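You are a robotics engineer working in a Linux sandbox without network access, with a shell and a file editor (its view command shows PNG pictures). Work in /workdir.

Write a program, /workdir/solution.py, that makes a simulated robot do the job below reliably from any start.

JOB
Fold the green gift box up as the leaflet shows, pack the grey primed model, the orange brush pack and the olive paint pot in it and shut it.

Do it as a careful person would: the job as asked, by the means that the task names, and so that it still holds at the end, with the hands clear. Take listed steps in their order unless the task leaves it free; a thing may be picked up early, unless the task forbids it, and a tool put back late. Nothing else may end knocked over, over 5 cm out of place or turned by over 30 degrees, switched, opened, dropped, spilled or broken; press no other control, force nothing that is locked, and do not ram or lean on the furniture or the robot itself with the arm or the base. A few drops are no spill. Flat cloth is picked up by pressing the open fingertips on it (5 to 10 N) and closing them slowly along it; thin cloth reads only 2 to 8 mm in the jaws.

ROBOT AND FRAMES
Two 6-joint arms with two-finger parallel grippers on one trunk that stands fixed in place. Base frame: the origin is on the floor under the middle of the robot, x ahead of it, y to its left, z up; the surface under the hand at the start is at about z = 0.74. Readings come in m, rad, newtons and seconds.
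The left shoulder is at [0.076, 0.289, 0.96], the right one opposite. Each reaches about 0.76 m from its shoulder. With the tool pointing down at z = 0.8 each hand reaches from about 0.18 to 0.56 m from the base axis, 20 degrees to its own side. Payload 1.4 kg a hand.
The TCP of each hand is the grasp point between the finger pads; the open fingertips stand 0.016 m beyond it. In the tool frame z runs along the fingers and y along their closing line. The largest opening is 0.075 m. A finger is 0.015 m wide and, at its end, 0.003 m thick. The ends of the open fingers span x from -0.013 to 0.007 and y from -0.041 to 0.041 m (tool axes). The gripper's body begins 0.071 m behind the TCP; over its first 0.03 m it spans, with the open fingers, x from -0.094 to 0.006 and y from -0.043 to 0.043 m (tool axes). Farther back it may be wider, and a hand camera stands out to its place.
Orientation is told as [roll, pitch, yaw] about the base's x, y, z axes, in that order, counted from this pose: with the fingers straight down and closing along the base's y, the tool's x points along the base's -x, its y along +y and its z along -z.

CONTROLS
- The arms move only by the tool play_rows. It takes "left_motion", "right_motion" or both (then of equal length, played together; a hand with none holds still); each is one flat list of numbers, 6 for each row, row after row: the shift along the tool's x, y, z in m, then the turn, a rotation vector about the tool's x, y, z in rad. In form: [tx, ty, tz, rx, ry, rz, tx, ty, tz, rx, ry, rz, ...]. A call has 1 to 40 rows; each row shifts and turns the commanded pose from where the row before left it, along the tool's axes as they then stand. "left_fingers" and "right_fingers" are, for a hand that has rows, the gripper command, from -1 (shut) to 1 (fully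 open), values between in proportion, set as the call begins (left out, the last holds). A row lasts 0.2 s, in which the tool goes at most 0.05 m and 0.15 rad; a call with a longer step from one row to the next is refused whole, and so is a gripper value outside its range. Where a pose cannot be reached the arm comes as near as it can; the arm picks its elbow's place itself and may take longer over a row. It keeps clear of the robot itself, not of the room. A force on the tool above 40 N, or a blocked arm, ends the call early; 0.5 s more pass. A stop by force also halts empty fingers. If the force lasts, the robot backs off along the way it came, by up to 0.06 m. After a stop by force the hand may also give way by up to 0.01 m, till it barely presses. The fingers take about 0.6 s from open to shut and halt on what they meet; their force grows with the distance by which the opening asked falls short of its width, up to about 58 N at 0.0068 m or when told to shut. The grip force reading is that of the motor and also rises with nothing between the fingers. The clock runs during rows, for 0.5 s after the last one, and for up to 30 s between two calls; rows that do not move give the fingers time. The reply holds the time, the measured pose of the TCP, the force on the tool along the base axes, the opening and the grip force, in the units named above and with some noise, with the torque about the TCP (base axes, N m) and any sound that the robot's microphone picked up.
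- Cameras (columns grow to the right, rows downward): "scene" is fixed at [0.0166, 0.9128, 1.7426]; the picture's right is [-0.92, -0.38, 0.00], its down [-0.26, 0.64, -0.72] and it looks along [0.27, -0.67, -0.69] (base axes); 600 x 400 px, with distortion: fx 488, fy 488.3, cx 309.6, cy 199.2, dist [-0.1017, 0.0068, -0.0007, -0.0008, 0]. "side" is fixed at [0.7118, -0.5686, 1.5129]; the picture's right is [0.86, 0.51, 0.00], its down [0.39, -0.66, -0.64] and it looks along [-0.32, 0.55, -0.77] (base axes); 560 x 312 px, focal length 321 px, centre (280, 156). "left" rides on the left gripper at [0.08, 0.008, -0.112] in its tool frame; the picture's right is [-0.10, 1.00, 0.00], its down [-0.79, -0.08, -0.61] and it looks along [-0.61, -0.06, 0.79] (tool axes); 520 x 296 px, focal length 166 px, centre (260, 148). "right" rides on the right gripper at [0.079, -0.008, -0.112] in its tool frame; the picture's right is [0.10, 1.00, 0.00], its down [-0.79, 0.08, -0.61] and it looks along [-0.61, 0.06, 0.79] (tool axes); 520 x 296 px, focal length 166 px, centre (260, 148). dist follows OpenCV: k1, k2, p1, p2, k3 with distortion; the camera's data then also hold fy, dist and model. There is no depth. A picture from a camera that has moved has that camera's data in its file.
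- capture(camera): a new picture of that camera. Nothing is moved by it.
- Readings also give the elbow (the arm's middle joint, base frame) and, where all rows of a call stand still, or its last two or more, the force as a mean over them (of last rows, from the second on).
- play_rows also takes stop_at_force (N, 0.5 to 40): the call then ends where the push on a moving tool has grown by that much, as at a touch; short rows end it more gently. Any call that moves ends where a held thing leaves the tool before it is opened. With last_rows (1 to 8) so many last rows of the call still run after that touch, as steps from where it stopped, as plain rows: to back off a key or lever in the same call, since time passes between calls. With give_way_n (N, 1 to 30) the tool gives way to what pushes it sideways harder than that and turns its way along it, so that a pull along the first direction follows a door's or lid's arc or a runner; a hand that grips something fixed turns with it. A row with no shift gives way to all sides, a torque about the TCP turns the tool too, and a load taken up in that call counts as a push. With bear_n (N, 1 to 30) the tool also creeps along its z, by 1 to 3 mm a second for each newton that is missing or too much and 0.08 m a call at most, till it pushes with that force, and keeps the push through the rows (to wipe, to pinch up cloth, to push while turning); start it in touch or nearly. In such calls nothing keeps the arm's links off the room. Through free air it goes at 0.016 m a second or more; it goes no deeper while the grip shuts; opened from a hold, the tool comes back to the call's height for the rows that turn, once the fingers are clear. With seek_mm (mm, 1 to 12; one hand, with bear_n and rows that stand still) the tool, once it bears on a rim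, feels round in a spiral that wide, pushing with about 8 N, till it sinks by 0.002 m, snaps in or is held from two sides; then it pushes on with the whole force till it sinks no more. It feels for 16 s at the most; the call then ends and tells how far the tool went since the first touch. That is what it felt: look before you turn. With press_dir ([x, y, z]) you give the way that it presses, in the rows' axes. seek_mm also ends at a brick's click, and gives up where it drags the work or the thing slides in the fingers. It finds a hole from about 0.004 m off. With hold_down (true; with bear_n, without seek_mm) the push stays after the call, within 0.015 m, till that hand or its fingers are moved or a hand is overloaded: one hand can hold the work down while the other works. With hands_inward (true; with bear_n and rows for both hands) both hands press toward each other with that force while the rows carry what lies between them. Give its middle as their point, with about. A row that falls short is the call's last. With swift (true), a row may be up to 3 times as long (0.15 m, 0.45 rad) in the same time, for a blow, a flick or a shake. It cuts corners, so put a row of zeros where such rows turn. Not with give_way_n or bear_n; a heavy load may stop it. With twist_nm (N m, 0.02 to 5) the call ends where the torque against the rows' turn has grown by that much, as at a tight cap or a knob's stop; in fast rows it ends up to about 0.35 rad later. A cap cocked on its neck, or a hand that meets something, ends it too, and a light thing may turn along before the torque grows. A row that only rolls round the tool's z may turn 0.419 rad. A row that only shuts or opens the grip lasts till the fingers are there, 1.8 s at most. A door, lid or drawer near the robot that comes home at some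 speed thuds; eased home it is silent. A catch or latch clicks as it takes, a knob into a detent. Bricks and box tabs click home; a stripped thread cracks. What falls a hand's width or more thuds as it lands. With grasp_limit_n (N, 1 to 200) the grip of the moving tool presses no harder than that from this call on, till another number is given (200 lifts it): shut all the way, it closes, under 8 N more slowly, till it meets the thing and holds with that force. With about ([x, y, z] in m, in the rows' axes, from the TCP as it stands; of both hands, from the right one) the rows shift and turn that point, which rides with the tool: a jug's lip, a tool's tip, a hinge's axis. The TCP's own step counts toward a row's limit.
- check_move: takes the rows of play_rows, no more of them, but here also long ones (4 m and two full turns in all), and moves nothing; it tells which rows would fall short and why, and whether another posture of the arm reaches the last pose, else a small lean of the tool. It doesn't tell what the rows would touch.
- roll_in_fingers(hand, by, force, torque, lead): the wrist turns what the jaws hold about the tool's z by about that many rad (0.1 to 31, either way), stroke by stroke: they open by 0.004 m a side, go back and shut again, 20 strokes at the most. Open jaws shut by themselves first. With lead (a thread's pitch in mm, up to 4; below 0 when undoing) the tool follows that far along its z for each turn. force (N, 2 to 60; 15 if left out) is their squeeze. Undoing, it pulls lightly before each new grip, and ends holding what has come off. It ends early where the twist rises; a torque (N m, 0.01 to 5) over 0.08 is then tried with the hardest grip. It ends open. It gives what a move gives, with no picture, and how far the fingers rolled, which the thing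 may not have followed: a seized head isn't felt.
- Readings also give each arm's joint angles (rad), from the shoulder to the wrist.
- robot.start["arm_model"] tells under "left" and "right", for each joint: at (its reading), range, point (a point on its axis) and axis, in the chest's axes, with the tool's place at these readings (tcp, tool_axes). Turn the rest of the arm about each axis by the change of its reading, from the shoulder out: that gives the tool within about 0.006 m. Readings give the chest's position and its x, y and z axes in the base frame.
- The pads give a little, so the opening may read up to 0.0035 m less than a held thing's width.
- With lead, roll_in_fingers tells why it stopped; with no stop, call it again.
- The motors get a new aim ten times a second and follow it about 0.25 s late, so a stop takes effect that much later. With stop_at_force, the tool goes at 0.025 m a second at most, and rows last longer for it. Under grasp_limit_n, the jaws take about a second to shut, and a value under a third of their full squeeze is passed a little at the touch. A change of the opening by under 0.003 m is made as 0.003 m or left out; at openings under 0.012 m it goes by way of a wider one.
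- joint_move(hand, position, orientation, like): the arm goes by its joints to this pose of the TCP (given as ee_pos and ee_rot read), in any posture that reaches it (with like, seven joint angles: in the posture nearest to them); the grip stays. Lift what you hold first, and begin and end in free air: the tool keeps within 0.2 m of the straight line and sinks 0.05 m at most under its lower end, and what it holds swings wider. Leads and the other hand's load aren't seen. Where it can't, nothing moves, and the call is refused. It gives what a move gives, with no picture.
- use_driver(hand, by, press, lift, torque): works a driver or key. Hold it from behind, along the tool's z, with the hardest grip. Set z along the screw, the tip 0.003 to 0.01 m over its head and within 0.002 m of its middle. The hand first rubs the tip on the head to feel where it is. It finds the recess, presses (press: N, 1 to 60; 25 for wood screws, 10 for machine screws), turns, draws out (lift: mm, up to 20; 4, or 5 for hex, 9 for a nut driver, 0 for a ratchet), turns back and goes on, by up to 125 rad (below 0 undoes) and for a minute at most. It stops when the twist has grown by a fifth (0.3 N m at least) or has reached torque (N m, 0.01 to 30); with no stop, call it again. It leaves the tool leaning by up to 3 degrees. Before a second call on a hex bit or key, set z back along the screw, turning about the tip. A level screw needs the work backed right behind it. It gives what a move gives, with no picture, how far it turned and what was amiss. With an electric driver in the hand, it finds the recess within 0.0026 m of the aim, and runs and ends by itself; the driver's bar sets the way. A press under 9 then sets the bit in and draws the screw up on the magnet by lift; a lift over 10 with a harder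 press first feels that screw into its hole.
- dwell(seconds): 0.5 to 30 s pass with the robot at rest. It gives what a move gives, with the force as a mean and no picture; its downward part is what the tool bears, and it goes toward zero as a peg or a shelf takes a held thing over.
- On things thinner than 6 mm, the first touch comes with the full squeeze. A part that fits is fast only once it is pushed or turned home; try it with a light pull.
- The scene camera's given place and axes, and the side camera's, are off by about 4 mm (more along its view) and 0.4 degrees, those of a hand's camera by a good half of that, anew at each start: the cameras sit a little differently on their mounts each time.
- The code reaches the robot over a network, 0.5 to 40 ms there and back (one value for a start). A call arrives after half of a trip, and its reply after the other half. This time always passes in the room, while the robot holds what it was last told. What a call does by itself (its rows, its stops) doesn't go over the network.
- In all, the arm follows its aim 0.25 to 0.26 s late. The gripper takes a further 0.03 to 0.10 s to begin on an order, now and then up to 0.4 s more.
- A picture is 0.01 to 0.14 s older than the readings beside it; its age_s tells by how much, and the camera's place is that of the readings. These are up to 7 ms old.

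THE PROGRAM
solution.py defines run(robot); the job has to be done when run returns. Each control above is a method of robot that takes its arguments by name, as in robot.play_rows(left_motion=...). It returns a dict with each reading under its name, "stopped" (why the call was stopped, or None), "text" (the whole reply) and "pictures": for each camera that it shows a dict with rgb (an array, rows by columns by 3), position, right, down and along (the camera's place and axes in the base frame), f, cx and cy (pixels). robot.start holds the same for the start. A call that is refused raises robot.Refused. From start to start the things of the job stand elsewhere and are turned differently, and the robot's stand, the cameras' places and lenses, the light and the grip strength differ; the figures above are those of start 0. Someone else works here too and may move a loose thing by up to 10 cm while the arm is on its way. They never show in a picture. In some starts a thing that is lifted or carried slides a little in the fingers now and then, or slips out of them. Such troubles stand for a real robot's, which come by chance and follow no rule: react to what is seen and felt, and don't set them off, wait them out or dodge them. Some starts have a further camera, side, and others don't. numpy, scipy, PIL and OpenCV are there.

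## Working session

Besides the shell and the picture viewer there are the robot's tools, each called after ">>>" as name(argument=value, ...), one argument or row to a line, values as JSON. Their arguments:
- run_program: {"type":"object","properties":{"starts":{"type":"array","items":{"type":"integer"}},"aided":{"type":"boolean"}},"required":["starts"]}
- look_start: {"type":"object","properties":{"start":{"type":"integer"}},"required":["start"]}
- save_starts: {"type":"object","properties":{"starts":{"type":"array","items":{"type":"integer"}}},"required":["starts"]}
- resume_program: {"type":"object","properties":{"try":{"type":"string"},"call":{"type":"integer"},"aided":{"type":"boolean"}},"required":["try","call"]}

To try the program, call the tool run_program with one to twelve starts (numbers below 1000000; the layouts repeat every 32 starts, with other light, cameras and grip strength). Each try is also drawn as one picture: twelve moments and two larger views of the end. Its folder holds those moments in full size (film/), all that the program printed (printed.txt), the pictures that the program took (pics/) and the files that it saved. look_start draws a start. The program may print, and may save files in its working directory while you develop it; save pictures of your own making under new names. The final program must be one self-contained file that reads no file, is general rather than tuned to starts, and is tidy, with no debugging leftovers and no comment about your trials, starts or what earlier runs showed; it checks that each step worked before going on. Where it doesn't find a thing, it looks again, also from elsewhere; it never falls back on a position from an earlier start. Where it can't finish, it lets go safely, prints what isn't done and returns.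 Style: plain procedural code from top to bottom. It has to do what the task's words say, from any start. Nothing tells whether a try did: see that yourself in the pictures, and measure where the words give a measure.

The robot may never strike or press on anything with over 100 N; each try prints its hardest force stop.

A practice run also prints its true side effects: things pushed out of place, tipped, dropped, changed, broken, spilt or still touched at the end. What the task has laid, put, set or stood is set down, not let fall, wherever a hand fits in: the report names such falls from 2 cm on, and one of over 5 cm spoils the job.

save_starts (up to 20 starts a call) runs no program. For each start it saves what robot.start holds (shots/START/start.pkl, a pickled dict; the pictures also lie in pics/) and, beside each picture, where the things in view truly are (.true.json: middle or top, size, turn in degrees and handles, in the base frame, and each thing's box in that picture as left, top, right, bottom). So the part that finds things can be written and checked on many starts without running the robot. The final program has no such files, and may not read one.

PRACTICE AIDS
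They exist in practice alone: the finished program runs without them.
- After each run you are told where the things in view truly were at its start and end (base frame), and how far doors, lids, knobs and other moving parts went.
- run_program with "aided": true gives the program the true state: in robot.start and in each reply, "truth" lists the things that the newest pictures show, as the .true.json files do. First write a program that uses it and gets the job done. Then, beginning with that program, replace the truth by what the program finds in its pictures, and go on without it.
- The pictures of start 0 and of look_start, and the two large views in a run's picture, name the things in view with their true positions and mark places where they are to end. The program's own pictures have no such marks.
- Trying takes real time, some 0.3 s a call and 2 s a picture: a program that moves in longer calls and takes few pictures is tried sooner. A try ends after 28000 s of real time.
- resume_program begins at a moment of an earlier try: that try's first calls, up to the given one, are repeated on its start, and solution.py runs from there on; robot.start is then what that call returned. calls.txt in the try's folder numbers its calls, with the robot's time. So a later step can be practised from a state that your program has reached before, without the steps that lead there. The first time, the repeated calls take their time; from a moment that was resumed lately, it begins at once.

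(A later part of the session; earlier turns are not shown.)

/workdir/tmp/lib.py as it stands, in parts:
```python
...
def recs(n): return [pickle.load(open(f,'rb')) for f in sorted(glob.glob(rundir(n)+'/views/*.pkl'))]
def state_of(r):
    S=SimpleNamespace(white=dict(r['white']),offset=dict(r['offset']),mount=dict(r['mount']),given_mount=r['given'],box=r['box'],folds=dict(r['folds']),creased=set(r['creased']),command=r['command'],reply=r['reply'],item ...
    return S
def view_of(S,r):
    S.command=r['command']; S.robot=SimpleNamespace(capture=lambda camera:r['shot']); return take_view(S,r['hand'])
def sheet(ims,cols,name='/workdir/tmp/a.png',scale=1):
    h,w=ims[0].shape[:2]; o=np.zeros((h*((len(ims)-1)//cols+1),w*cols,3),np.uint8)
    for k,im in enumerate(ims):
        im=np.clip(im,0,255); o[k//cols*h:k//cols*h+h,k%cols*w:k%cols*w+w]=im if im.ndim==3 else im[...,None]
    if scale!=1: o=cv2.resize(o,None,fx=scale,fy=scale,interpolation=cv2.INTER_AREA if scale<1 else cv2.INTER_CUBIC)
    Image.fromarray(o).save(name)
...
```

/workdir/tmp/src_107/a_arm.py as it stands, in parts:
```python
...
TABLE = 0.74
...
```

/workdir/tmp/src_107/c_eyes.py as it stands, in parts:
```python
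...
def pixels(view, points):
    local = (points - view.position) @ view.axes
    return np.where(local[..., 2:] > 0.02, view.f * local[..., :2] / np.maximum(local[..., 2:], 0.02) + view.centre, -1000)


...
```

```bash
cd /workdir; for s in 7 8; do grep -v glance runs/110_start$s/log.txt | sed -E 's/  +/ /g' | cut -c1-150 | sed -n '/## 2/,$p' | head -48; echo; done
```

```text
132s ## 2 place_blank call 82 real 155
139s look box 0.365 0.151 0 off [-14.7 -12.7 -2.7]
139s best_place 0.69 [0.41 0.085 0.576]
139s move_box [0.41 0.085 0.576]
139s slide [0.41 0.085 0.576]
172s look box 0.399 0.073 28 off [-18.5 -16.5 -2.9]
172s slide [0.41 0.085 0.576]
200s look box 0.405 0.083 31 off [-18.1 -15.6 -2.6]
243s take_bearings 10 box 0.406 0.085 31 off [-17.5 -13.9 -2.9] {'l': [-2.1, -1.0, 1.0, 0.8, 0.1, 3.8], 'r': [-3.5, 0.2, 1.5, 8.1, 2.3, -2.0]}
243s ## 3 fold_sides call 138 real 248
243s raise_far_side
253s prepare l10:0.80 r56:0.67
310s look box 0.415 0.079 30 off [-17.2 -14.7 -2.5] NS=6 FS=69
310s raise_near_side
314s prepare l67:0.80
324s !! Miss the fingers missed the card ['raise_near_side:1675', 'grip_card:1618']
324s let_go
340s look box 0.445 0.116 36 off [-14.5 -15.7 -3.2] NS=6 FS=68
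340s raise_near_side
344s prepare l10:0.80
 >> play_rows 355.9 stopped in row 7 (left hand): the held thing left the tool; the commanded pose is now the measured one
356s !! Miss stopped in row 7 (left hand): the held thing left the tool; the commanded pose is now the measured one ['raise_near_side:1676', 'fold_ove
356s let_go
373s look box 0.475 0.146 35 off [-11.9 -17.1 -2.7] NS=10 FS=68
373s raise_near_side
378s prepare l24:0.80
405s look box 0.469 0.164 34 off [-11.6 -15.8 -2.5] NS=66 FS=68
405s press_side far side
410s prepare l0:0.80 r193:0.80
 >> play_rows 427.4 stopped in row 1 (left hand): the arm was blocked; the commanded pose is now the measured one
427s !! Miss stopped in row 1 (left hand): the arm was blocked; the commanded pose is now the measured one ['press_side:1684', 'follow:826', 'play:725
427s let_go
450s look box 0.442 0.149 33 off [-11.4 -13.8 -3.5] NS=66 FS=77
450s press_side far side
455s prepare l21:0.80 r271:0.80
510s look box 0.360 0.109 30 off [-18.2 -13. -3.5] NS=67(65) FS=77 FF=-10(-1) FB=-1
510s press_side far side
516s prepare l22:0.80 r240:0.80
570s look box 0.293 0.083 28 off [-14.4 -6.3 -3.2] NS=62 FS=77 FF=-3 FB=1
570s press_side far side
576s prepare l22:0.80 r240:0.80
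630s look box 0.230 0.058 27 off [-15.3 -4.8 -3.2] NS=61(64) FS=77 FF=-3(-1) FB=1

153s ## 2 place_blank call 98 real 162
160s look box 0.515 0.092 15 off [ 1.1 -6. -0.4]
160s best_place 0.64 [0.46 0.085 0.576]
160s move_box [0.46 0.085 0.576]
160s slide [0.46 0.085 0.576]
197s look box 0.458 0.082 28 off [-0.2 -4. -0.5]
197s slide [0.46 0.085 0.576]
226s look box 0.462 0.083 30 off [ 0.9 -4.8 -0.7]
269s take_bearings 10 box 0.465 0.083 30 off [ 4.4 -4.8 -0.6] {'l': [-0.8, -1.0, 0.5, -2.1, 0.7, -0.4], 'r': [-1.2, 0.7, -1.8, 1.4, 1.3, -2.1]}
269s ## 3 fold_sides call 154 real 255
269s raise_far_side
277s prepare l40:0.80 r96:0.80
313s look box 0.466 0.085 31 off [ 4. -4.4 -0.5] NS=21 FS=2
313s raise_far_side
317s prepare l40:0.80 r96:0.80
351s look box 0.467 0.086 31 off [ 4. -4.3 -0.9] NS=21 FS=1
351s raise_far_side
355s prepare l40:0.80 r96:0.80
390s look box 0.468 0.086 31 off [ 4.6 -3.9 -0.8] NS=22 FS=2
390s raise_far_side
394s prepare l40:0.80 r96:0.80
428s look box 0.467 0.087 31 off [ 4.3 -4.3 -0.6] NS=21 FS=1
```

```bash
cd /workdir; awk '$2>=312 && $2<=325 || $2>=344 && $2<=357 || $2>=410 && $2<=428 || $2>=455 && $2<=500' runs/110_start7/readings.txt | sed -E 's/play_rows//; s/\.//g; s/  +/ /g' | cut -c1-120; grep -h take_bearings runs/110_start*/log.txt | cut -c1-200
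```

```text
164 3145 l [312 268 962] F[ 1 -0 0] w00 r [ 273 -421 1003] F[-1 2 -2] w00 
165 3179 l [328 -42 805] F[-0 1 0] w359 r [ 273 -421 1003] F[0 0 0] w00 
167 3188 l [329 -43 773] F[ 1 -4 -2] w359 r [ 273 -421 1003] F[ 1 -0 1] w00 
168 3195 l [329 -42 773] F[-0 -1 1] w359 r [ 273 -421 1003] F[0 0 0] w00 
169 3226 l [364 -14 767] F[ 0 -2 1] w359 r [ 273 -421 1003] F[ 1 0 -0] w00 
170 3241 l [353 -19 754] F[1 1 2] w00 r [ 273 -421 1003] F[ 0 -0 -0] w00 
180 3444 l [321 262 963] F[-1 0 -0] w00 r [ 272 -418 1003] F[-1 2 -0] w00 
181 3474 l [335 34 808] F[-1 1 1] w359 r [ 272 -418 1003] F[1 0 0] w00 
183 3484 l [336 31 774] F[-2 4 1] w359 r [ 272 -418 1003] F[0 1 0] w00 
184 3491 l [336 33 770] F[-1 2 -0] w359 r [ 272 -418 1003] F[1 0 0] w00 
185 3520 l [369 60 764] F[ 0 -0 2] w359 r [ 272 -418 1003] F[1 1 0] w00 
186 3535 l [366 58 760] F[0 2 5] w38 r [ 272 -418 1003] F[ 0 -0 0] w00 
187 3559 l [377 65 782] F[ 0 0 -0] w00 r [ 272 -418 1003] F[ 0 -0 0] w00 
188 3566 joint_move l [376 65 782] F[-0 0 0] w00 r [ 272 -418 1003] F[1 1 0] w00 
214 4147 l [376 330 959] F[ 0 -0 0] w00 r [502 105 851] F[1 1 1] w00 
216 4157 l [376 330 959] F[ 0 0 -1] w00 r [506 106 804] F[0 0 0] w00 
217 4164 l [376 330 959] F[ 0 0 -1] w00 r [507 105 801] F[ 0 -0 0] w00 
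218 4195 l [376 330 960] F[ 0 0 -0] w00 r [500 102 780] F[-0 0 12] w00 
219 4221 l [599 264 836] F[-6 1 -0] w00 r [499 103 780] F[ 1 -1 12] w00 
220 4262 l [537 222 772] F[ 3 3 10] w00 r [499 102 780] F[-1 0 12] w00 
221 4274 l [552 226 778] F[ 0 1 -1] w00 r [501 107 790] F[-1 -0 0] w00 
234 4594 l [372 347 962] F[-1 -0 -0] w00 r [523 72 911] F[-2 -1 0] w00 
236 4603 l [372 347 962] F[-2 0 0] w00 r [530 80 861] F[ 4 2 -0] w00 
237 4612 l [372 347 962] F[-1 -1 -1] w00 r [516 66 810] F[4 4 0] w00 
238 4640 l [372 347 962] F[-2 -2 -1] w00 r [516 71 792] F[-8 -6 0] w00 
239 4663 l [563 260 835] F[ 3 0 -0] w00 r [515 73 792] F[-2 -2 0] w00 
240 4702 l [454 205 755] F[4 1 8] w00 r [516 73 792] F[-2 -1 0] w00 
241 4712 l [455 206 755] F[-6 1 5] w00 r [516 73 792] F[-2 -1 0] w00 
242 4721 l [464 209 757] F[ 0 -1 3] w00 r [516 73 792] F[-1 -1 1] w00 
37s   take_bearings 9 box 0.434 0.134 -6 off [-3.4 -4.9  0.1] {'l': [0.4, -0.9, 0.5, 0.1, -1.5, -1.2], 'r': [-1.3, -0.8, 0.6, 0.5, 0.7, 4.0]}
215s   take_bearings 10 box 0.414 0.087 31 off [ 1.1 -2.  -0.4] {'l': [1.0, -0.8, 0.4, -0.1, -1.5, -0.7], 'r': [-0.9, 0.4, -0.9, 1.1, 0.2, 4.3]}
36s   take_bearings 8 box 0.520 0.243 12 off [ 5.  -5.9 -0.5] {'l': [-1.6, -1.2, -0.5, -1.4, 1.5, 3.6], 'r': [-0.5, -0.7, 0.3, 0.3, -1.6, 2.5]}
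238s   take_bearings 10 box 0.409 0.078 30 off [ 4.  -7.3 -0.5] {'l': [-1.7, -1.2, -0.1, -2.1, 1.4, 3.5], 'r': [-0.6, -0.2, -0.4, 0.6, -1.7, 2.5]}
36s   take_bearings 9 box 0.346 0.295 173 off [-20.8   5.1   1.2] {'l': [0.3, -0.9, 0.7, 3.5, -0.1, 0.0], 'r': [1.1, -1.0, 1.5, 0.3, -0.0, 2.8]}
354s   take_bearings 10 box 0.409 0.087 37 off [-13.9   6.    1.6] {'l': [1.2, -1.4, 1.2, 3.2, -0.4, 0.6], 'r': [1.2, -0.2, 0.4, 0.8, -0.3, 2.6]}
36s   take_bearings 10 box 0.512 0.049 19 off [-2.1  8.   1.4] {'l': [0.4, -1.9, 0.3, 1.7, 1.6, 0.3], 'r': [0.3, -0.0, -0.6, -1.2, 1.4, 0.0]}
198s   take_bearings 10 box 0.449 0.129 44 off [-0.3  8.6  1.4] {'l': [0.8, -1.8, 0.7, 1.1, 1.7, 0.2], 'r': [0.6, 0.8, -1.9, -0.7, 1.1, 0.0]}
38s   take_bearings 8 box 0.407 0.356 8 off [-14.7  -0.9   0.3] {'l': [0.4, -0.8, 0.6, 2.4, -0.9, -0.9], 'r': [0.3, -0.5, 0.8, 0.2, -1.6, 1.1]}
36s   take_bearings 10 box 0.510 0.116 13 off [-2.8  4.5  1.6] {'l': [1.5, -1.5, 0.6, 1.0, -0.6, -6.4], 'r': [0.8, 0.0, -0.6, -1.8, -1.3, 2.0]}
212s   take_bearings 10 box 0.408 0.082 29 off [2.4 5.4 1.4] {'l': [2.1, -1.3, 0.7, 0.5, -0.5, -5.8], 'r': [1.1, 1.0, -1.7, -1.3, -1.8, 2.4]}
36s   take_bearings 9 box 0.386 0.105 -36 off [ -2.9 -10.6  -1. ] {'l': [-0.9, -0.6, 0.3, -1.3, -1.0, -1.0], 'r': [-1.1, -1.1, 1.0, 0.8, -1.3, -1.1]}
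253s   take_bearings 10 box 0.417 0.085 32 off [  1.  -11.   -0.8] {'l': [-0.7, -1.0, 0.6, -1.7, -1.1, -1.1], 'r': [-0.9, -0.1, -0.3, 1.5, -1.9, -1.2]}
37s   take_bearings 9 box 0.364 0.151 0 off [-16.5 -13.2  -2.8] {'l': [-2.3, -1.1, 1.4, 0.7, -0.1, 3.4], 'r': [-3.4, -0.9, 2.7, 7.4, 2.1, -2.2]}
243s   take_bearings 10 box 0.406 0.085 31 off [-17.5 -13.9  -2.9] {'l': [-2.1, -1.0, 1.0, 0.8, 0.1, 3.8], 'r': [-3.5, 0.2, 1.5, 8.1, 2.3, -2.0]}
36s   take_bearings 10 box 0.515 0.092 15 off [ 0.9 -5.6 -0.3] {'l': [-0.9, -1.7, 1.2, -2.1, 0.7, -0.4], 'r': [-1.1, -0.2, -0.4, 0.7, 1.6, -2.0]}
269s   take_bearings 10 box 0.465 0.083 30 off [ 4.4 -4.8 -0.6] {'l': [-0.8, -1.0, 0.5, -2.1, 0.7, -0.4], 'r': [-1.2, 0.7, -1.8, 1.4, 1.3, -2.1]}
36s   take_bearings 8 box 0.422 0.235 13 off [-9.1  7.2  1.4] {'l': [1.6, -1.0, 0.3, 1.9, -0.5, -0.9], 'r': [0.7, -0.5, -0.3, -1.8, 1.3, -2.4]}
207s   take_bearings 10 box 0.410 0.087 34 off [-1.3  6.8  2.2] {'l': [2.0, -1.0, 0.5, 1.7, -0.6, -0.7], 'r': [0.9, 0.1, -0.5, -1.7, 1.2, -2.4]}
```

```bash
cd /workdir; cat src/c_eyes.py
```

```text
# ---------------------------------------------------------------- seeing the card

def make_rim():
    """Points along all outlines (panel, place, way outward, whether the edge is cut), and a map of the blank in mm."""
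    chart, rows = np.full((520, 320), -1, np.int32), []
    for k, panel in enumerate(PANELS.values()):
        cv2.fillPoly(chart, [np.int32((panel.outline[:, :2] * 1000 + [160, 200]) * 16)], k, shift=4)
    for k, (name, panel) in enumerate(PANELS.items()):
        kin = [other.outline for n, other in PANELS.items() if n == panel.parent or other.parent == name]
        for a, b in zip(panel.outline, np.roll(panel.outline, -1, 0)):
            outward = np.cross(b - a, UP) / length(b - a)
            for share in np.arange(0.003, length(b - a) - 0.002, 0.006) / length(b - a):
                point = a + share * (b - a)
                rows.append((k, point, outward, all(inside(outline, [point + 0.0035 * outward])[0] < 0 for outline in kin)))
    return SimpleNamespace(**dict(zip(('panel', 'point', 'outward', 'cut'), map(np.array, zip(*rows))))), chart


def carries(hinge, name):
    return name is not None and (name == hinge or carries(hinge, PANELS[name].parent))


RIM, CHART = make_rim()
CARRIES = np.array([[carries(hinge, name) for hinge in HINGES] for name in PANELS])


def place_camera(S, view):
    p, R = forward(view.hand, view.joints + S.offset[view.hand])
    shift, axes = S.mount[view.hand]
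    view.position, view.axes = p + R @ shift, R @ axes


def take_view(S, hand):
    """A picture of a hand's camera, with the colour cast taken out, and the camera's place."""
    picture, (shift, axes) = S.robot.capture(camera=hand)['pictures'][hand], S.given_mount[hand]
    R = np.c_[picture['right'], picture['down'], picture['along']] @ axes.T
    view = SimpleNamespace(hand=hand, joints=bent_joints(S, hand, backward(hand, picture['position'] - R @ shift, R)), f=picture['f'],
                           centre=np.array([picture['cx'], picture['cy']]) - 0.5, rgb=cv2.GaussianBlur(np.float32(picture['rgb']), (0, 0), 0.6))
    place_camera(S, view)
    if hand not in S.white:
        x, y = grid(np.arange(0.3, 0.55, 0.004), np.arange(-0.3, 0.5, 0.004))
        colours = sample(view.rgb, pixels(view, np.c_[x, y, 0 * x + TABLE]))
        S.white[hand] = np.median(colours[colours.min(1) > 0.75 * np.percentile(colours.min(1), 98)], 0) / 190
    view.rgb /= S.white[hand]
    red, green, blue = cv2.split(view.rgb)
    dark = np.uint8((view.rgb.max(-1) < 80) & (green - red < 0.1 * green + 3))
    view.excess, view.green = green - red, (green - np.maximum(red, 0.8 * blue)) / (green + 15)
    view.brown = cv2.GaussianBlur(0.62 * red + 0.17 * green - 0.79 * blue, (0, 0), 0.6)
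    view.clear = np.float32(1 - cv2.dilate(cv2.erode(dark, np.ones((5, 5))), np.ones((9, 9))))
    return view


def pixels(view, points):
    local = (points - view.position) @ view.axes
    return np.where(local[..., 2:] > 0.02, view.f * local[..., :2] / np.maximum(local[..., 2:], 0.02) + view.centre, -1000)


def rays(view, uv):
    return np.concatenate([(uv - view.centre) / view.f, np.ones(uv.shape[:-1] + (1,))], -1) @ view.axes.T


def sample(image, uv):
    """An image's values at any array of pixel places; 0 outside it."""
    rows = np.float32(uv).reshape(-1, uv.shape[-2], 2)
    values = [cv2.remap(image, part, None, cv2.INTER_LINEAR) for part in np.array_split(rows, len(rows) // 30000 + 1)]
    return np.concatenate(values).reshape(uv.shape[:-1] + image.shape[2:])


def depth_of_card(view, uv, M, t):
    """For each pixel and panel, the depth at which the pixel's ray meets the panel, or infinity."""
    eye, ray = apply(inverse(M), view.position - t)[:, None], rays(view, uv) @ M
    depth = -eye[..., 2] / np.where(np.abs(ray[..., 2]) < 1e-6, 1e-6, ray[..., 2])
    x, y = np.clip((eye[..., :2] + depth[..., None] * ray[..., :2]) * 1000 + [160.5, 200.5], 0, [319, 519]).astype(int).transpose(2, 0, 1)
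    return np.where((CHART[y, x] == np.arange(len(M))[:, None]) & (depth > 0), depth, np.inf).T


def expected_edges(view, placed, among=None):
    """The points of the outlines that should show, with their pixels and the way outward in the picture.

    They show where the green ends against the room, or as a brown line where a cut edge faces up to the light. Crowded points weigh less."""
    M, t = map(np.array, zip(*placed.values()))
    k = np.arange(len(RIM.panel)) if among is None else among
    A, points = M[RIM.panel[k]], apply(M[RIM.panel[k]], RIM.point[k]) + t[RIM.panel[k]]
    outward, sight = apply(A, RIM.outward[k]), (view.position - points) / length(view.position - points)[:, None]
    line = RIM.cut[k] & (outward[:, 2] > 0.45) & ((sight * outward).sum(-1) > 0.3)
    points = points + A[..., 2] * (np.sign((sight * A[..., 2]).sum(-1)) * ~line)[:, None] * CARD / 2
    uv = pixels(view, points)
    normal = (pixels(view, points + 0.001 * np.cross(A[..., 2], outward)) - uv) @ [[0, 1], [-1, 0]]
    normal /= length(normal)[:, None] + 1e-9
    breadth = ((pixels(view, points + 0.001 * outward) - uv) * normal).sum(-1)
    normal *= np.where(breadth < 0, -1, 1)[:, None]
    here, within, beyond = np.split(depth_of_card(view, np.r_[uv, uv - 3 * normal, uv + 4 * normal], M, t), 3)
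    here[np.arange(len(k)), RIM.panel[k]] = np.inf
    seen = (here.min(1) > (points - view.position) @ view.axes[:, 2] - 0.004) & (np.abs(uv - view.centre).max(-1) < 900)
    seen &= line | (within.min(1) < 9) & (beyond.min(1) > 9) & (np.abs(breadth) > 0.08)
    seen &= sample(view.clear, uv[:, None] + normal[:, None] * [[-3], [0], [3]]).min(-1) > 0.9
    crowd = np.maximum(1 - length(uv[seen, None] - uv[seen]) / 3, 0).sum(1)
    return SimpleNamespace(panel=RIM.panel[k][seen], points=points[seen], uv=uv[seen], normal=normal[seen], line=line[seen], weight=1 / crowd)


def edge_offsets(view, edges, reach):
    """How far outward (pixels) of each expected edge the real one lies; nan where there is none."""
    if not len(edges.uv):
        return np.zeros(0)
    s = np.arange(-reach - 3.5, reach + 3.6, 0.5)
    uv, k, line = edges.uv[:, None] + edges.normal[:, None] * s[:, None], np.arange(6, len(s) - 6), edges.line[:, None]
    excess, green, brown, clear = [sample(image, uv) for image in (view.excess, view.green, view.brown, view.clear)]
    slope = np.where(line, brown[:, k] - (brown[:, k - 6] + brown[:, k + 6]) / 2, excess[:, k - 2] - excess[:, k + 2])
    ends = (green[:, k - 5] > 0.16) & (np.minimum(green[:, k + 2], green[:, k + 5]) < 0.6 * green[:, k - 5])
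    strength = np.where(line, (brown[:, k] - np.maximum(brown[:, k - 6], brown[:, k + 6])) / 14, ends * slope / (np.maximum(excess[:, k - 5], 0) + 15))
    peak = (slope[:, 1:-1] >= slope[:, :-2]) & (slope[:, 1:-1] >= slope[:, 2:]) & ((clear[:, k] > 0.9) & (strength > 0.2))[:, 1:-1]
    merit = peak * (np.minimum(strength[:, 1:-1], 0.5) + 1 - 0.6 * np.abs(s[k][1:-1]) / reach)
    row, j = np.arange(len(uv)), merit.argmax(1) + 1
    a, b, c = slope[row, j - 1], slope[row, j], slope[row, j + 1]
    return np.where(merit.max(1) > 0, s[k][j] + 0.25 * (c - a) / np.maximum(2 * b - a - c, 1e-3), np.nan)


def agreement(views, box, folds, reach=1.5, among=None):
    """For each panel, how many of its edge points are found where they should be, and how many should be seen."""
    found, due, placed = np.zeros(len(PANELS)), np.zeros(len(PANELS)), frames(box, folds)
    for view in views:
        edges = expected_edges(view, placed, among)
        match = np.nan_to_num(np.exp(-(edge_offsets(view, edges, 1.5 * reach) / reach) ** 2 / 2))
        found += np.bincount(edges.panel, edges.weight * match, len(PANELS))
        due += np.bincount(edges.panel, edges.weight, len(PANELS))
    return found, due


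def fit_card(views, box, folds, spread, camera_spread, reaches):
    """Fits the box's pose, the creases' angles and small shifts of the cameras to the green edges in the views.

    spread gives how unsure the pose (m, m, rad) and each angle (rad) are, camera_spread a camera's place and turn."""
    count = 3 + len(HINGES)
    prior = np.r_[spread, np.tile(np.repeat(camera_spread, 3), len(views))] ** -2.0
    x, fit = np.zeros(len(prior)), SimpleNamespace()
    for reach in (*reaches, None):
        fit.box, fit.folds = box + x[:3], {**folds, **{name: folds[name] + np.degrees(a) for name, a in zip(HINGES, x[3:])}}
        fit.views = [SimpleNamespace(**{**vars(view), 'position': view.position + d[:3], 'axes': Rotation.from_rotvec(d[3:]).as_matrix() @ view.axes})
                     for view, d in zip(views, x[count:].reshape(-1, 6))]
        if reach is None:
            fit.found, fit.due = agreement(fit.views, fit.box, fit.folds)
            fit.merit = (1.4 * fit.found - 0.4 * fit.due).sum()
            return fit
        placed, rows = frames(fit.box, fit.folds), []
        pivots = np.array([placed[name][0] @ PANELS[name].crease + placed[name][1] for name in HINGES])
        axes = np.array([-placed[name][0] @ PANELS[name].axes[:, 1] for name in HINGES])
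        for k, view in enumerate(fit.views):
            edges = expected_edges(view, placed)
            offset, p = edge_offsets(view, edges, reach), edges.points
            g = ((pixels(view, p[:, None] + 1e-5 * np.eye(3)) - edges.uv[:, None]) * edges.normal[:, None]).sum(-1) / 1e-5
            J = np.zeros((len(p), len(x)))
            J[:, :3] = np.c_[g[:, :2], np.cross(p - lying(fit.box)[1], g)[:, 2]]
            J[:, 3:count] = (np.cross(axes, p[:, None] - pivots) * g[:, None]).sum(-1) * CARRIES[edges.panel]
            J[:, count + 6 * k:count + 6 * k + 6] = -np.c_[g, np.cross(p - view.position, g)]
            rows.append([a[np.isfinite(offset)] for a in (J, offset, edges.weight)])
        (J, offset, share), change = map(np.concatenate, zip(*rows)), 0 * x
        for scale in np.geomspace(reach, max(reach / 4, 0.6), 4):
            weight = share / (1 + ((offset - J @ change) / scale) ** 2) ** 2 / max(scale, 0.8) ** 2
            fit.information = J.T @ (J * weight[:, None]) + np.diag(prior)
            change = np.linalg.solve(fit.information, J.T @ (weight * offset) - prior * x)
        x = x + change


def search_box(views, folds, middle, spans, spacing):
    """The pose within spans (m, m, rad) of middle at which the card's outline best parts green from not green."""
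    origin, rim = np.array([0.0, 0, 0]), np.flatnonzero(RIM.cut)[::3]
    M, t = [np.array(a)[RIM.panel[rim]] for a in zip(*frames(origin, folds).values())]
    points, outward = apply(M, RIM.point[rim]) + t - TABLE * UP, apply(M, RIM.outward[rim])
    for spans, size in ((spans, spacing), (spacing * np.array([1, 1, 6]), spacing / 3)):
        boxes = middle + np.stack(grid(*[np.arange(-span, span + 1e-6, d) for span, d in zip(spans, (size, size, 6 * size))]), 1)
        reach, score = 0.004 + 0.6 * size, 0
        for view in views:
            a, b = [pixels(view, carried(points + d * outward, boxes)) for d in (-reach, reach)]
            contrast = np.clip(sample(view.green, a) - sample(view.green, b), -0.2, 0.2)
            score = score + ((contrast - 0.03) * sample(view.clear, a) * sample(view.clear, b)).sum(-1)
        middle = boxes[score.argmax()]
    return middle


def fit_folded(S, views, box, folds):
    """Fits the card from a guess, trying other angles for each crease that has been bent."""
    spread = np.r_[0.02, 0.02, 0.1, np.radians([8 if name in S.creased else 0.7 for name in HINGES])]
    fit = max([fit_card(views, box, folds, spread, (0.0015, 0.004), reaches) for reaches in ((14, 10, 7, 5, 3, 2), (5, 4, 3, 2))], key=lambda f: f.merit)
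    for k, name in enumerate(HINGES):
        if name in S.creased and fit.found[k + 1] <= 0.8 * fit.due[k + 1]:
            among, angles = np.flatnonzero(CARRIES[RIM.panel, k]), np.arange(-50, 125, 4.0)
            scores = [np.dot([1.4, -0.4], np.sum(agreement(fit.views, fit.box, {**fit.folds, name: angle}, 2.5, among), 1)) for angle in angles]
            if abs(angles[np.argmax(scores)] - fit.folds[name]) > 4 and max(scores) > 3:
                other = fit_card(views, fit.box, {**fit.folds, name: angles[np.argmax(scores)]}, spread, (0.0015, 0.004), (5, 4, 3, 2))
                fit = other if other.merit > fit.merit + 3 else fit
    return fit


def sight_blank(S, view, box):
    """Where a camera stands against the flat blank, and how sure that is; None if too little of the blank is in view."""
    box = search_box([view], S.folds, box, (0.05, 0.05, 0.15), 0.0125)
    fit = fit_card([view], box, S.folds, np.full(3 + len(HINGES), 1e-5), (0.03, 0.1), (14, 10, 7, 5, 3, 2, 2))
    if fit.found.sum() < max(30, 0.6 * fit.due.sum()):
        return None
    (M, origin), both = lying(box), np.kron(np.eye(2), turn(2, box[2]))
    doubt = both.T @ np.linalg.inv(fit.information)[-6:, -6:] @ both + np.diag(np.repeat([0.0008, 0.003], 3) ** 2)
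    return SimpleNamespace(hand=view.hand, joints=view.joints, position=(fit.views[0].position - origin) @ M, axes=M.T @ fit.views[0].axes,
                           weight=np.linalg.cholesky(np.linalg.inv(doubt)).T, box=box)


def calibrate(S, rounds):
    """Finds each arm's joint offsets and camera mount, and the blank's pose, from rounds of sightings between which the blank was moved.

    Gives how badly each sighting of the last round fits."""
    def mount(hand, x):
        return S.given_mount[hand][0] + x[6:9], Rotation.from_rotvec(x[9:]).as_matrix() @ S.given_mount[hand][1]

    def misfits(x):
        arms, rows = dict(zip(SIDE, x[:24].reshape(2, 12))), []
        for sightings, box in zip(rounds, x[24:].reshape(-1, 3)):
            M, origin = lying(box)
            for seen in sightings:
                (p, R), (shift, axes) = forward(seen.hand, seen.joints + arms[seen.hand][:6]), mount(seen.hand, arms[seen.hand])
                error = np.r_[(p + R @ shift - origin) @ M - seen.position, Rotation.from_matrix(M.T @ R @ axes @ seen.axes.T).as_rotvec()]
                rows.append(seen.weight @ error)
        return np.r_[np.ravel(rows), x[:24] / np.tile([0.035] * 6 + [0.002] * 3 + [0.004] * 3, 2)]

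    result = least_squares(misfits, np.r_[np.zeros(24), np.ravel([sightings[0].box for sightings in rounds])], loss='soft_l1', x_scale=0.01)
    for hand, arm in zip(SIDE, result.x[:24].reshape(2, 12)):
        S.offset[hand], S.mount[hand] = arm[:6], mount(hand, arm)
    S.box = result.x[-3:]
    return length(result.fun[:-24].reshape(-1, 6))[-len(rounds[-1]):]
```

```bash
cd /workdir; awk '$2>=277 && $2<=308' runs/110_start8/readings.txt | sed -E 's/play_rows//; s/\.//g; s/  +/ /g' | cut -c1-120; grep -E '^2[789][0-9]s|^30[0-9]s|>>' runs/110_start8/log.txt | head; echo; grep -A3 raise_far_side runs/110_start0/log.txt; awk '$2>=215 && $2<=262' runs/110_start0/readings.txt | sed -E 's/play_rows//; s/\.//g; s/  +/ /g' | cut -c1-120; for s in 0 1 2 3 5 6 9; do grep -E 'look' runs/110_start$s/log.txt | grep -m1 FS= ; done
```

```text
155 2771 l [ 270 420 1001] F[1 0 0] w00 r [ 271 -424 999] F[ 2 -1 1] w00 
156 2825 l [ 270 420 1001] F[-0 0 0] w00 r [356 56 820] F[-0 -1 0] w00 
158 2835 l [ 270 420 1001] F[ 1 -0 -0] w00 r [356 57 775] F[-0 -1 1] w00 
159 2842 l [ 270 420 1001] F[ 1 -1 1] w00 r [357 56 773] F[-1 -2 1] w00 
160 2869 l [ 270 420 1001] F[1 0 0] w00 r [354 55 762] F[-2 -2 18] w00 
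161 2907 l [551 191 804] F[-1 1 -0] w444 r [354 55 762] F[-3 -2 17] w00 
162 2928 l [549 192 761] F[-0 1 4] w444 r [354 55 762] F[-3 -0 17] w00 
163 3003 l [451 134 935] F[5 3 6] w449 r [354 55 762] F[-3 -1 19] w00 
164 3038 l [544 184 860] F[-8 1 -1] w444 r [354 55 762] F[-4 -2 17] w00 
165 3057 l [544 184 861] F[-1 0 0] w444 r [358 53 821] F[-1 1 -4] w00 
277s   prepare l40:0.80 r96:0.80
282s   glance 88/96 [ 1.2  2.  -0.1]

215s raise_far_side
224s   prepare l20:0.80 r16:0.69
229s   glance 97/106 [ 0.2  1.4 -0.2]
281s   look box 0.419 0.086 31 off [ 0.5 -1.2 -0.4] NS=11 FS=68
116 2153 l [269 420 999] F[ 0 -0 -0] w00 r [376 119 870] F[-0 1 0] w00 
118 2238 l [269 420 999] F[ 2 -0 0] w00 r [ 270 -419 1001] F[0 0 0] w00 
119 2294 l [269 420 999] F[ 0 0 -1] w00 r [325 42 824] F[-0 -1 0] w00 
121 2304 l [269 420 999] F[1 0 1] w00 r [325 43 775] F[-1 -1 2] w00 
122 2311 l [269 420 999] F[1 1 0] w00 r [325 44 775] F[ 0 -1 1] w00 
123 2334 l [269 420 999] F[0 0 0] w00 r [320 39 761] F[-6 -4 18] w00 
124 2372 l [520 168 801] F[-1 0 1] w445 r [320 39 761] F[-4 -2 17] w00 
125 2393 l [516 168 760] F[1 0 4] w445 r [320 39 761] F[-5 -2 17] w00 
126 2467 l [417 109 940] F[5 3 5] w450 r [320 39 761] F[-4 -3 18] w00 
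127 2500 l [509 162 860] F[-6 1 -1] w445 r [321 40 761] F[-3 -3 17] w00 
128 2518 l [511 193 813] F[-7 -0 -1] w545 r [321 40 761] F[-3 -2 17] w00 
129 2529 l [513 193 776] F[ 1 1 -0] w545 r [321 40 761] F[-4 -3 17] w00 
130 2536 l [511 192 771] F[-4 -1 -0] w545 r [321 40 761] F[-4 -2 18] w00 
131 2552 l [496 185 767] F[5 3 2] w545 r [321 40 761] F[-4 -3 18] w00 
132 2567 l [487 182 768] F[1 1 3] w22 r [321 40 761] F[-4 -3 17] w00 
133 2586 l [486 181 768] F[1 2 2] w20 r [325 42 820] F[-1 -2 -0] w00 
281s   look box 0.419 0.086 31 off [ 0.5 -1.2 -0.4] NS=11 FS=68
301s   look box 0.406 0.074 30 off [ 3.8 -6.9 -0.9] NS=10 FS=68
419s   look box 0.415 0.081 36 off [-13.9   6.3   1.7] NS=9 FS=69
296s   look box 0.455 0.115 33 off [-0.8  8.1  1.5] NS=10 FS=70
276s   look box 0.413 0.080 29 off [2.3 6.2 1. ] NS=11 FS=68
318s   look box 0.423 0.080 32 off [  1.4 -10.3  -0.8] NS=9 FS=69
270s   look box 0.416 0.083 34 off [-1.9  8.3  1.8] NS=10 FS=69
```

```bash
cd /workdir; sed -n '1721p' runs/110_start9/solution.py; grep -E 'prepare|glance' runs/110_start9/log.txt | tail -8; awk '$2>=657 && $2<=750' runs/110_start9/readings.txt | sed -E 's/play_rows//; s/\.//g; s/  +/ /g' | cut -c1-120; grep -A22 '## 5' runs/110_start5/log.txt | sed -E 's/off \[[^]]*\]//; s/  +/ /g' | cut -c1-150
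```

```text
    grip_card(S, work, 3)
657s   prepare r10:0.80 l20:0.80
662s   glance 151/179 [-1.2 -3.2 -0.4]
693s   prepare r10:0.80 l20:0.80
698s   glance 147/158 [ 1.4 -2.8 -0.3]
762s   prepare r10:0.80 l20:0.80
767s   glance 160/177 [-0.  -3.6 -0.4]
798s   prepare r10:0.80 l20:0.80
804s   glance 145/162 [-0.8 -2.5 -0.3]
292 6622 l [292 70 839] F[ 0 -0 1] w454 r [330 -44 957] F[-1 -0 -1] w00 
294 6635 l [303 65 794] F[-3 3 9] w454 r [330 -44 957] F[-1 -1 -1] w00 
295 6650 l [307 62 798] F[-0 -1 5] w22 r [330 -44 957] F[-0 -2 -1] w00 
296 6662 l [299 69 827] F[-2 -1 -3] w22 r [330 -44 957] F[-0 -0 -0] w00 
297 6694 l [298 68 827] F[-0 0 0] w19 r [ 328 -154 842] F[1 0 0] w499 
298 6705 l [298 68 827] F[ 0 0 -0] w19 r [ 329 -144 788] F[-0 -0 1] w499 
299 6712 l [298 68 827] F[ 0 0 -2] w19 r [ 327 -144 786] F[-2 -1 1] w499 
300 6726 l [299 74 822] F[ 2 2 -0] w19 r [ 332 -121 779] F[ 2 -4 -2] w502 
301 6741 l [298 73 823] F[ 1 1 -1] w19 r [ 329 -127 768] F[-0 1 1] w00 
302 6754 l [298 73 823] F[-1 -0 -1] w179 r [ 329 -127 768] F[-0 -0 1] w00 
303 6767 l [298 73 823] F[ 0 0 -1] w179 r [ 329 -127 768] F[-0 1 0] w160 
304 6782 l [298 101 872] F[ 1 -1 -2] w179 r [ 329 -127 768] F[ 1 1 -1] w160 
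305 6818 l [271 418 998] F[-0 0 -1] w179 r [ 329 -127 768] F[ 0 0 -2] w160 
306 6831 l [271 417 998] F[-0 -0 -0] w179 r [ 325 -161 812] F[ 0 1 -1] w160 
307 6860 l [271 418 999] F[-0 -0 -1] w179 r [ 268 -419 1000] F[ 1 1 -1] w160 
308 6890 l [331 217 959] F[-1 1 -1] w00 r [ 267 -419 1000] F[ 0 -0 -0] w160 
310 6928 l [331 217 959] F[-0 1 0] w00 r [322 -44 959] F[3 3 1] w00 
312 6985 l [290 80 838] F[-0 1 1] w454 r [323 -44 958] F[-1 0 0] w00 
314 6997 l [301 76 793] F[-4 1 6] w454 r [323 -44 958] F[0 0 0] w00 
315 7014 l [306 72 797] F[ 0 -0 3] w22 r [323 -44 958] F[ 0 1 -1] w00 
316 7025 l [296 80 828] F[ 0 -0 -5] w22 r [323 -44 958] F[0 0 0] w00 
317 7055 l [296 80 828] F[-0 1 -2] w22 r [ 326 -143 842] F[ 1 0 -1] w506 
318 7066 l [296 80 828] F[ 0 0 -2] w22 r [ 328 -134 788] F[-0 -0 2] w506 
319 7074 l [296 80 828] F[-0 -0 -1] w22 r [ 327 -134 785] F[-1 -0 1] w506 
320 7087 l [296 85 824] F[-0 2 -0] w22 r [ 330 -109 780] F[-0 -4 1] w506 
321 7102 l [296 89 819] F[ 0 0 -2] w22 r [ 333 -109 779] F[0 1 4] w26 
322 7125 l [299 85 794] F[-4 12 22] w22 r [337 -82 820] F[-3 -9 0] w22 
323 7148 l [300 84 794] F[-1 14 21] w22 r [339 -31 852] F[ 0 -6 7] w22 
324 7403 dwell l [300 83 794] F[-2 12 19] w22 r [339 -29 853] F[ 0 -5 8] w26 
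325 7419 l [301 83 794] F[-1 12 22] w22 r [337 -71 833] F[ 3 -2 6] w22 
326 7436 l [300 78 795] F[-2 6 19] w22 r [338 -68 832] F[-1 -2 3] w403 
327 7449 l [300 78 795] F[-1 6 18] w22 r [330 -76 880] F[ 1 0 -1] w403 
328 7462 l [305 76 796] F[-4 1 8] w22 r [330 -76 880] F[-0 1 -2] w403 
329 7480 l [305 75 797] F[ 0 -0 0] w400 r [330 -77 880] F[-0 1 -1] w403 
330 7491 l [299 78 836] F[ 3 -0 -3] w400 r [330 -76 880] F[ 0 -0 -1] w403 
671s ## 5 fold_front call 296 real 696
671s raise_front
671s best_place 0.80 [ 0.4 0.04 -0.087]
671s move_box [ 0.4 0.04 -0.087]
692s look box 0.397 0.039 -5 NS=92 FS=88 NF=81(78) FF=77 NB=87(89) FB=87
696s prepare r10:0.80 l19:0.79
700s glance 153/179 [-0. -3.1 -0.2]
759s look box 0.400 0.043 -4 NS=93 FS=80 NF=90 FF=79 NB=83 FB=87 FW=50 WT=5 IW=7
759s straighten far side
762s prepare l10:0.80
782s look box 0.394 0.043 -4 NS=92 FS=87 NF=90 FF=85 NB=83 FB=87 FW=49 WT=3 IW=8
782s ## 6 lock_front call 343 real 827
782s roll_in
782s prepare r27:0.80 l83:0.80
785s glance 87/104 [ 1. -3.1 -0.4]
839s look box 0.393 0.038 -5 NS=92 FS=88 NF=89 FF=90(85) NB=82 FB=87 FW=49 WT=38(52) IW=83(55)
839s ## 7 fold_back call 370 real 896
839s raise_back
844s prepare l0:0.80 r27:0.80
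848s glance 70/125 [-0.1 -2.4 -0.2]
860s !! Miss the fingers missed the card ['raise_back:1794', 'grip_card:1618']
860s let_go
879s look box 0.394 0.075 -5 FF=90(62) NB=82(85) FB=87 FW=90(12) WT=90(41) IW=90(42)
```

```bash
cd /workdir; for s in 5 1; do t=$(grep -m1 roll_in runs/110_start$s/log.txt | tr -d s | cut -d' ' -f1); awk -v t=$t '$2>=t && $2<=t+56' runs/110_start$s/readings.txt | sed -E 's/play_rows//; s/\.//g; s/  +/ /g' | cut -c1-120; echo; done; grep -H 'click' runs/110_start*/log.txt; grep -A4 -h roll_in runs/110_start[026]/log.txt | grep -E 'look|prepare' | sed -E 's/off \[[^]]*\]//; s/  +/ /g'
```

```text
344 7851 l [399 76 816] F[-0 1 0] w00 r [330 -41 957] F[-0 -0 -0] w00 
346 7861 l [401 76 766] F[-2 0 0] w00 r [330 -41 957] F[-1 -1 -0] w00 
347 7869 l [400 75 766] F[ 1 -0 -0] w00 r [330 -41 957] F[-1 -0 -0] w00 
348 7892 l [394 76 758] F[-1 3 22] w00 r [330 -41 957] F[-0 0 -1] w00 
349 7921 l [394 76 758] F[-0 1 21] w00 r [ 381 -154 883] F[ 0 -1 0] w554 
350 7939 l [394 76 758] F[ 0 2 20] w00 r [ 386 -111 838] F[-3 -3 2] w554 
351 7986 l [394 76 758] F[-0 3 21] w00 r [395 -53 799] F[ 2 6 13] w557 
352 8091 dwell l [394 76 758] F[-1 2 20] w00 r [394 -60 785] F[1 4 8] w557 
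353 8108 l [394 76 758] F[-1 2 20] w00 r [394 -55 769] F[1 6 9] w560 
354 8121 l [393 75 758] F[-0 1 19] w00 r [395 -55 769] F[1 6 1] w557 
355 8166 l [394 74 758] F[-1 2 20] w00 r [395 -39 775] F[-1 -1 1] w165 
356 8191 l [394 74 758] F[ 0 2 20] w00 r [396 -40 773] F[-1 -2 20] w157 
357 8205 l [394 74 758] F[-0 2 22] w00 r [396 -42 775] F[-1 -2 -1] w122 
358 8218 l [394 74 758] F[-0 2 20] w00 r [396 -39 775] F[0 0 0] w206 
359 8229 l [394 74 758] F[-1 1 20] w00 r [393 -43 825] F[ 0 0 -2] w194 
360 8240 l [394 74 758] F[-0 1 20] w00 r [396 -39 828] F[1 1 1] w00 
361 8247 l [394 74 758] F[ 0 2 21] w00 r [392 -38 824] F[-7 -4 -0] w00 
362 8264 l [394 74 758] F[ 0 1 20] w00 r [394 -39 810] F[-0 -0 9] w00 
363 8281 l [394 74 758] F[ 0 2 20] w00 r [394 -39 808] F[ 2 1 19] w00 
364 8299 l [394 74 758] F[-0 2 20] w00 r [392 -40 805] F[ 0 0 28] w00 
365 8318 l [394 74 758] F[-1 2 20] w00 r [392 -41 853] F[ 0 0 -1] w00 
366 8337 l [397 75 811] F[-2 1 0] w00 r [392 -41 853] F[-1 0 0] w00 
367 8365 l [337 224 952] F[ 0 -1 -0] w00 r [392 -41 853] F[ 0 0 -0] w00 

360 8073 l [404 91 815] F[ 0 0 -1] w00 r [345 -29 961] F[-0 0 0] w00 
362 8083 l [403 92 766] F[-1 1 2] w00 r [345 -29 961] F[-2 -1 0] w00 
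363 8090 l [403 92 762] F[-2 1 0] w00 r [345 -29 961] F[-1 -1 -1] w00 
364 8113 l [400 95 755] F[ 2 2 20] w00 r [345 -29 961] F[-2 0 1] w00 
365 8145 l [400 95 755] F[ 0 1 19] w00 r [ 392 -146 879] F[-2 -1 -0] w552 
366 8162 l [400 95 755] F[-0 1 18] w00 r [ 399 -102 834] F[-6 -2 1] w552 
367 8210 l [400 95 755] F[-0 2 18] w00 r [405 -51 779] F[4 8 5] w558 
368 8315 dwell l [400 94 755] F[-0 2 19] w00 r [404 -52 778] F[1 5 6] w558 
369 8332 l [400 94 756] F[-1 1 19] w00 r [403 -47 758] F[1 6 8] w558 
370 8345 l [400 93 755] F[-0 0 17] w00 r [403 -49 759] F[-4 2 -1] w558 
371 8390 l [400 91 755] F[ 1 1 19] w00 r [403 -39 764] F[ 0 -2 0] w87 
372 8415 l [400 91 755] F[ 1 1 19] w00 r [403 -40 761] F[-1 -2 16] w87 
373 8429 l [400 91 755] F[-1 1 19] w00 r [403 -39 765] F[-5 -6 -2] w87 
374 8442 l [400 91 755] F[ 1 1 18] w00 r [403 -37 765] F[ 0 -0 -1] w198 
375 8453 l [400 91 755] F[ 0 2 18] w00 r [405 -34 819] F[-0 -1 -2] w198 
376 8464 l [400 91 755] F[ 0 1 18] w00 r [406 -29 823] F[-1 -1 1] w00 
377 8471 l [400 91 755] F[-0 2 20] w00 r [406 -29 821] F[1 1 1] w00 
378 8491 l [400 91 755] F[ 0 1 19] w00 r [405 -32 788] F[2 0 1] w00 
379 8508 l [400 91 755] F[-0 1 19] w00 r [404 -27 765] F[-1 4 5] w00 click, click
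380 8525 l [400 91 755] F[ 0 1 18] w00 r [403 -31 844] F[ 0 -0 -0] w00 
381 8544 l [402 90 812] F[-2 1 -2] w00 r [403 -31 844] F[-0 0 -0] w00 
382 8572 l [331 228 955] F[ 1 -0 0] w00 r [404 -31 844] F[0 0 0] w00 

runs/110_start0/log.txt:  >> play_rows 799.4 heard: click, click
runs/110_start1/log.txt:  >> play_rows 850.8 heard: click, click
runs/110_start2/log.txt:  >> play_rows 1090.4 heard: click, click
runs/110_start6/log.txt:  >> play_rows 852.7 heard: click, click
752s prepare r27:0.80 l83:0.80
808s look box 0.395 0.042 -4 NS=93 FS=88 NF=90 FF=90 NB=86 FB=87 FW=90 WT=89(81) IW=90(98)
1044s prepare r27:0.80 l83:0.80
1100s look box 0.382 0.054 -5 NS=93 FS=89 NF=90 FF=90 NB=81 FB=86 FW=90 WT=88(81) IW=90(98)
784s prepare r27:0.53 l83:0.80
```

```bash
cd /workdir; for s in 110_start0 110_start2 110_start6 $(grep -l click runs/0[5-9]*/readings.txt | head -3 | cut -d/ -f2); do echo $s; grep -B13 -A1 -m1 click runs/$s/readings.txt | sed -E 's/play_rows//; s/\.//g; s/l \[.* r / /; s/  +/ /g' | cut -c1-120; done; grep -h 'click' runs/0*/log.txt | wc -l
```

```text
110_start0
321 7631 [ 393 -145 881] F[0 1 0] w548 
322 7651 [397 -99 836] F[4 1 3] w548 
323 7698 [400 -43 793] F[ 2 3 11] w553 
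324 7803 dwell [400 -46 785] F[0 4 8] w553 
325 7821 [400 -40 765] F[ 1 6 10] w553 
326 7834 [401 -39 766] F[-3 4 1] w553 
327 7885 [402 -25 770] F[-0 -1 1] w190 
328 7910 [401 -26 767] F[ 1 -0 20] w170 
329 7931 [402 -28 770] F[-1 -2 2] w90 
330 7944 [402 -27 772] F[-1 -1 0] w200 
331 7956 [401 -29 821] F[-0 0 -1] w200 
332 7967 [401 -27 822] F[0 1 0] w00 
333 7974 [400 -24 821] F[ 2 2 -0] w00 
334 7994 [399 -27 808] F[ 1 0 10] w00 click, click
335 8007 [400 -27 848] F[0 1 0] w00 
110_start2
458 10552 [ 384 -137 883] F[ 0 -2 1] w554 
459 10569 [391 -91 839] F[ 1 -0 2] w551 
460 10617 [396 -40 784] F[0 4 6] w556 
461 10722 dwell [396 -40 784] F[-0 3 6] w556 
462 10739 [396 -35 766] F[2 6 8] w556 
463 10753 [397 -35 768] F[-2 2 -1] w556 
464 10800 [397 -23 772] F[ 1 -1 1] w89 
465 10826 [397 -24 768] F[ 1 2 19] w89 
466 10839 [397 -22 772] F[ 6 3 -1] w89 
467 10854 [396 -22 772] F[ 0 -1 -1] w200 
468 10866 [395 -22 823] F[ 0 -0 -1] w200 
469 10877 [398 -18 826] F[-2 0 1] w00 
470 10885 [397 -17 823] F[-6 -5 0] w00 
471 10904 [395 -20 808] F[ 1 -1 10] w00 click, click
472 10917 [394 -20 850] F[-0 -1 -1] w00 
110_start6
337 8178 [ 420 -133 881] F[5 1 1] w550 
338 8195 [422 -88 839] F[ 3 -1 2] w550 
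339 8243 [424 -33 785] F[-0 3 6] w554 
340 8348 dwell [423 -35 780] F[-1 3 7] w554 
341 8365 [422 -30 762] F[ 1 5 10] w557 
342 8380 [423 -30 763] F[3 6 0] w554 
343 8425 [421 -19 768] F[-0 -0 0] w90 
344 8452 [422 -19 764] F[ 2 1 18] w90 
345 8465 [421 -19 769] F[-2 -3 -4] w90 
346 8479 [422 -18 771] F[-2 -0 0] w198 
347 8490 [421 -19 821] F[ 0 1 -1] w198 
348 8501 [421 -15 823] F[-1 -1 -0] w00 
349 8508 [420 -13 823] F[-1 -1 1] w00 
350 8527 [421 -15 807] F[2 1 9] w00 click, click
351 8540 [419 -16 848] F[-2 -1 0] w00 
3
```

```bash
cd /workdir; cat > tmp/v.py <<'E'
exec(open('/workdir/tmp/lib.py').read())
n,t=sys.argv[1],float(sys.argv[2]); R=[r for r in recs(n) if r['reply']['time']>t][:2]; ims=[]
for r in R:
    S=state_of(r); v=view_of(S,r); uv=pixels(v,np.r_[S.box[:2],TABLE+0.02]); k=float(sys.argv[3]) if len(sys.argv)>3 else 3
    ims.append(cv2.warpAffine(np.clip(v.rgb*1.2,0,255).astype(np.uint8),np.array([[k,0,260-k*uv[0]],[0,k,200-k*uv[1]]]),(520,400),flags=cv2.INTER_CUBIC))
sheet(ims,2)
E
export OMP_NUM_THREADS=1 OPENBLAS_NUM_THREADS=1; python3 tmp/v.py 110_start5 834
```

```text
(no output)
```

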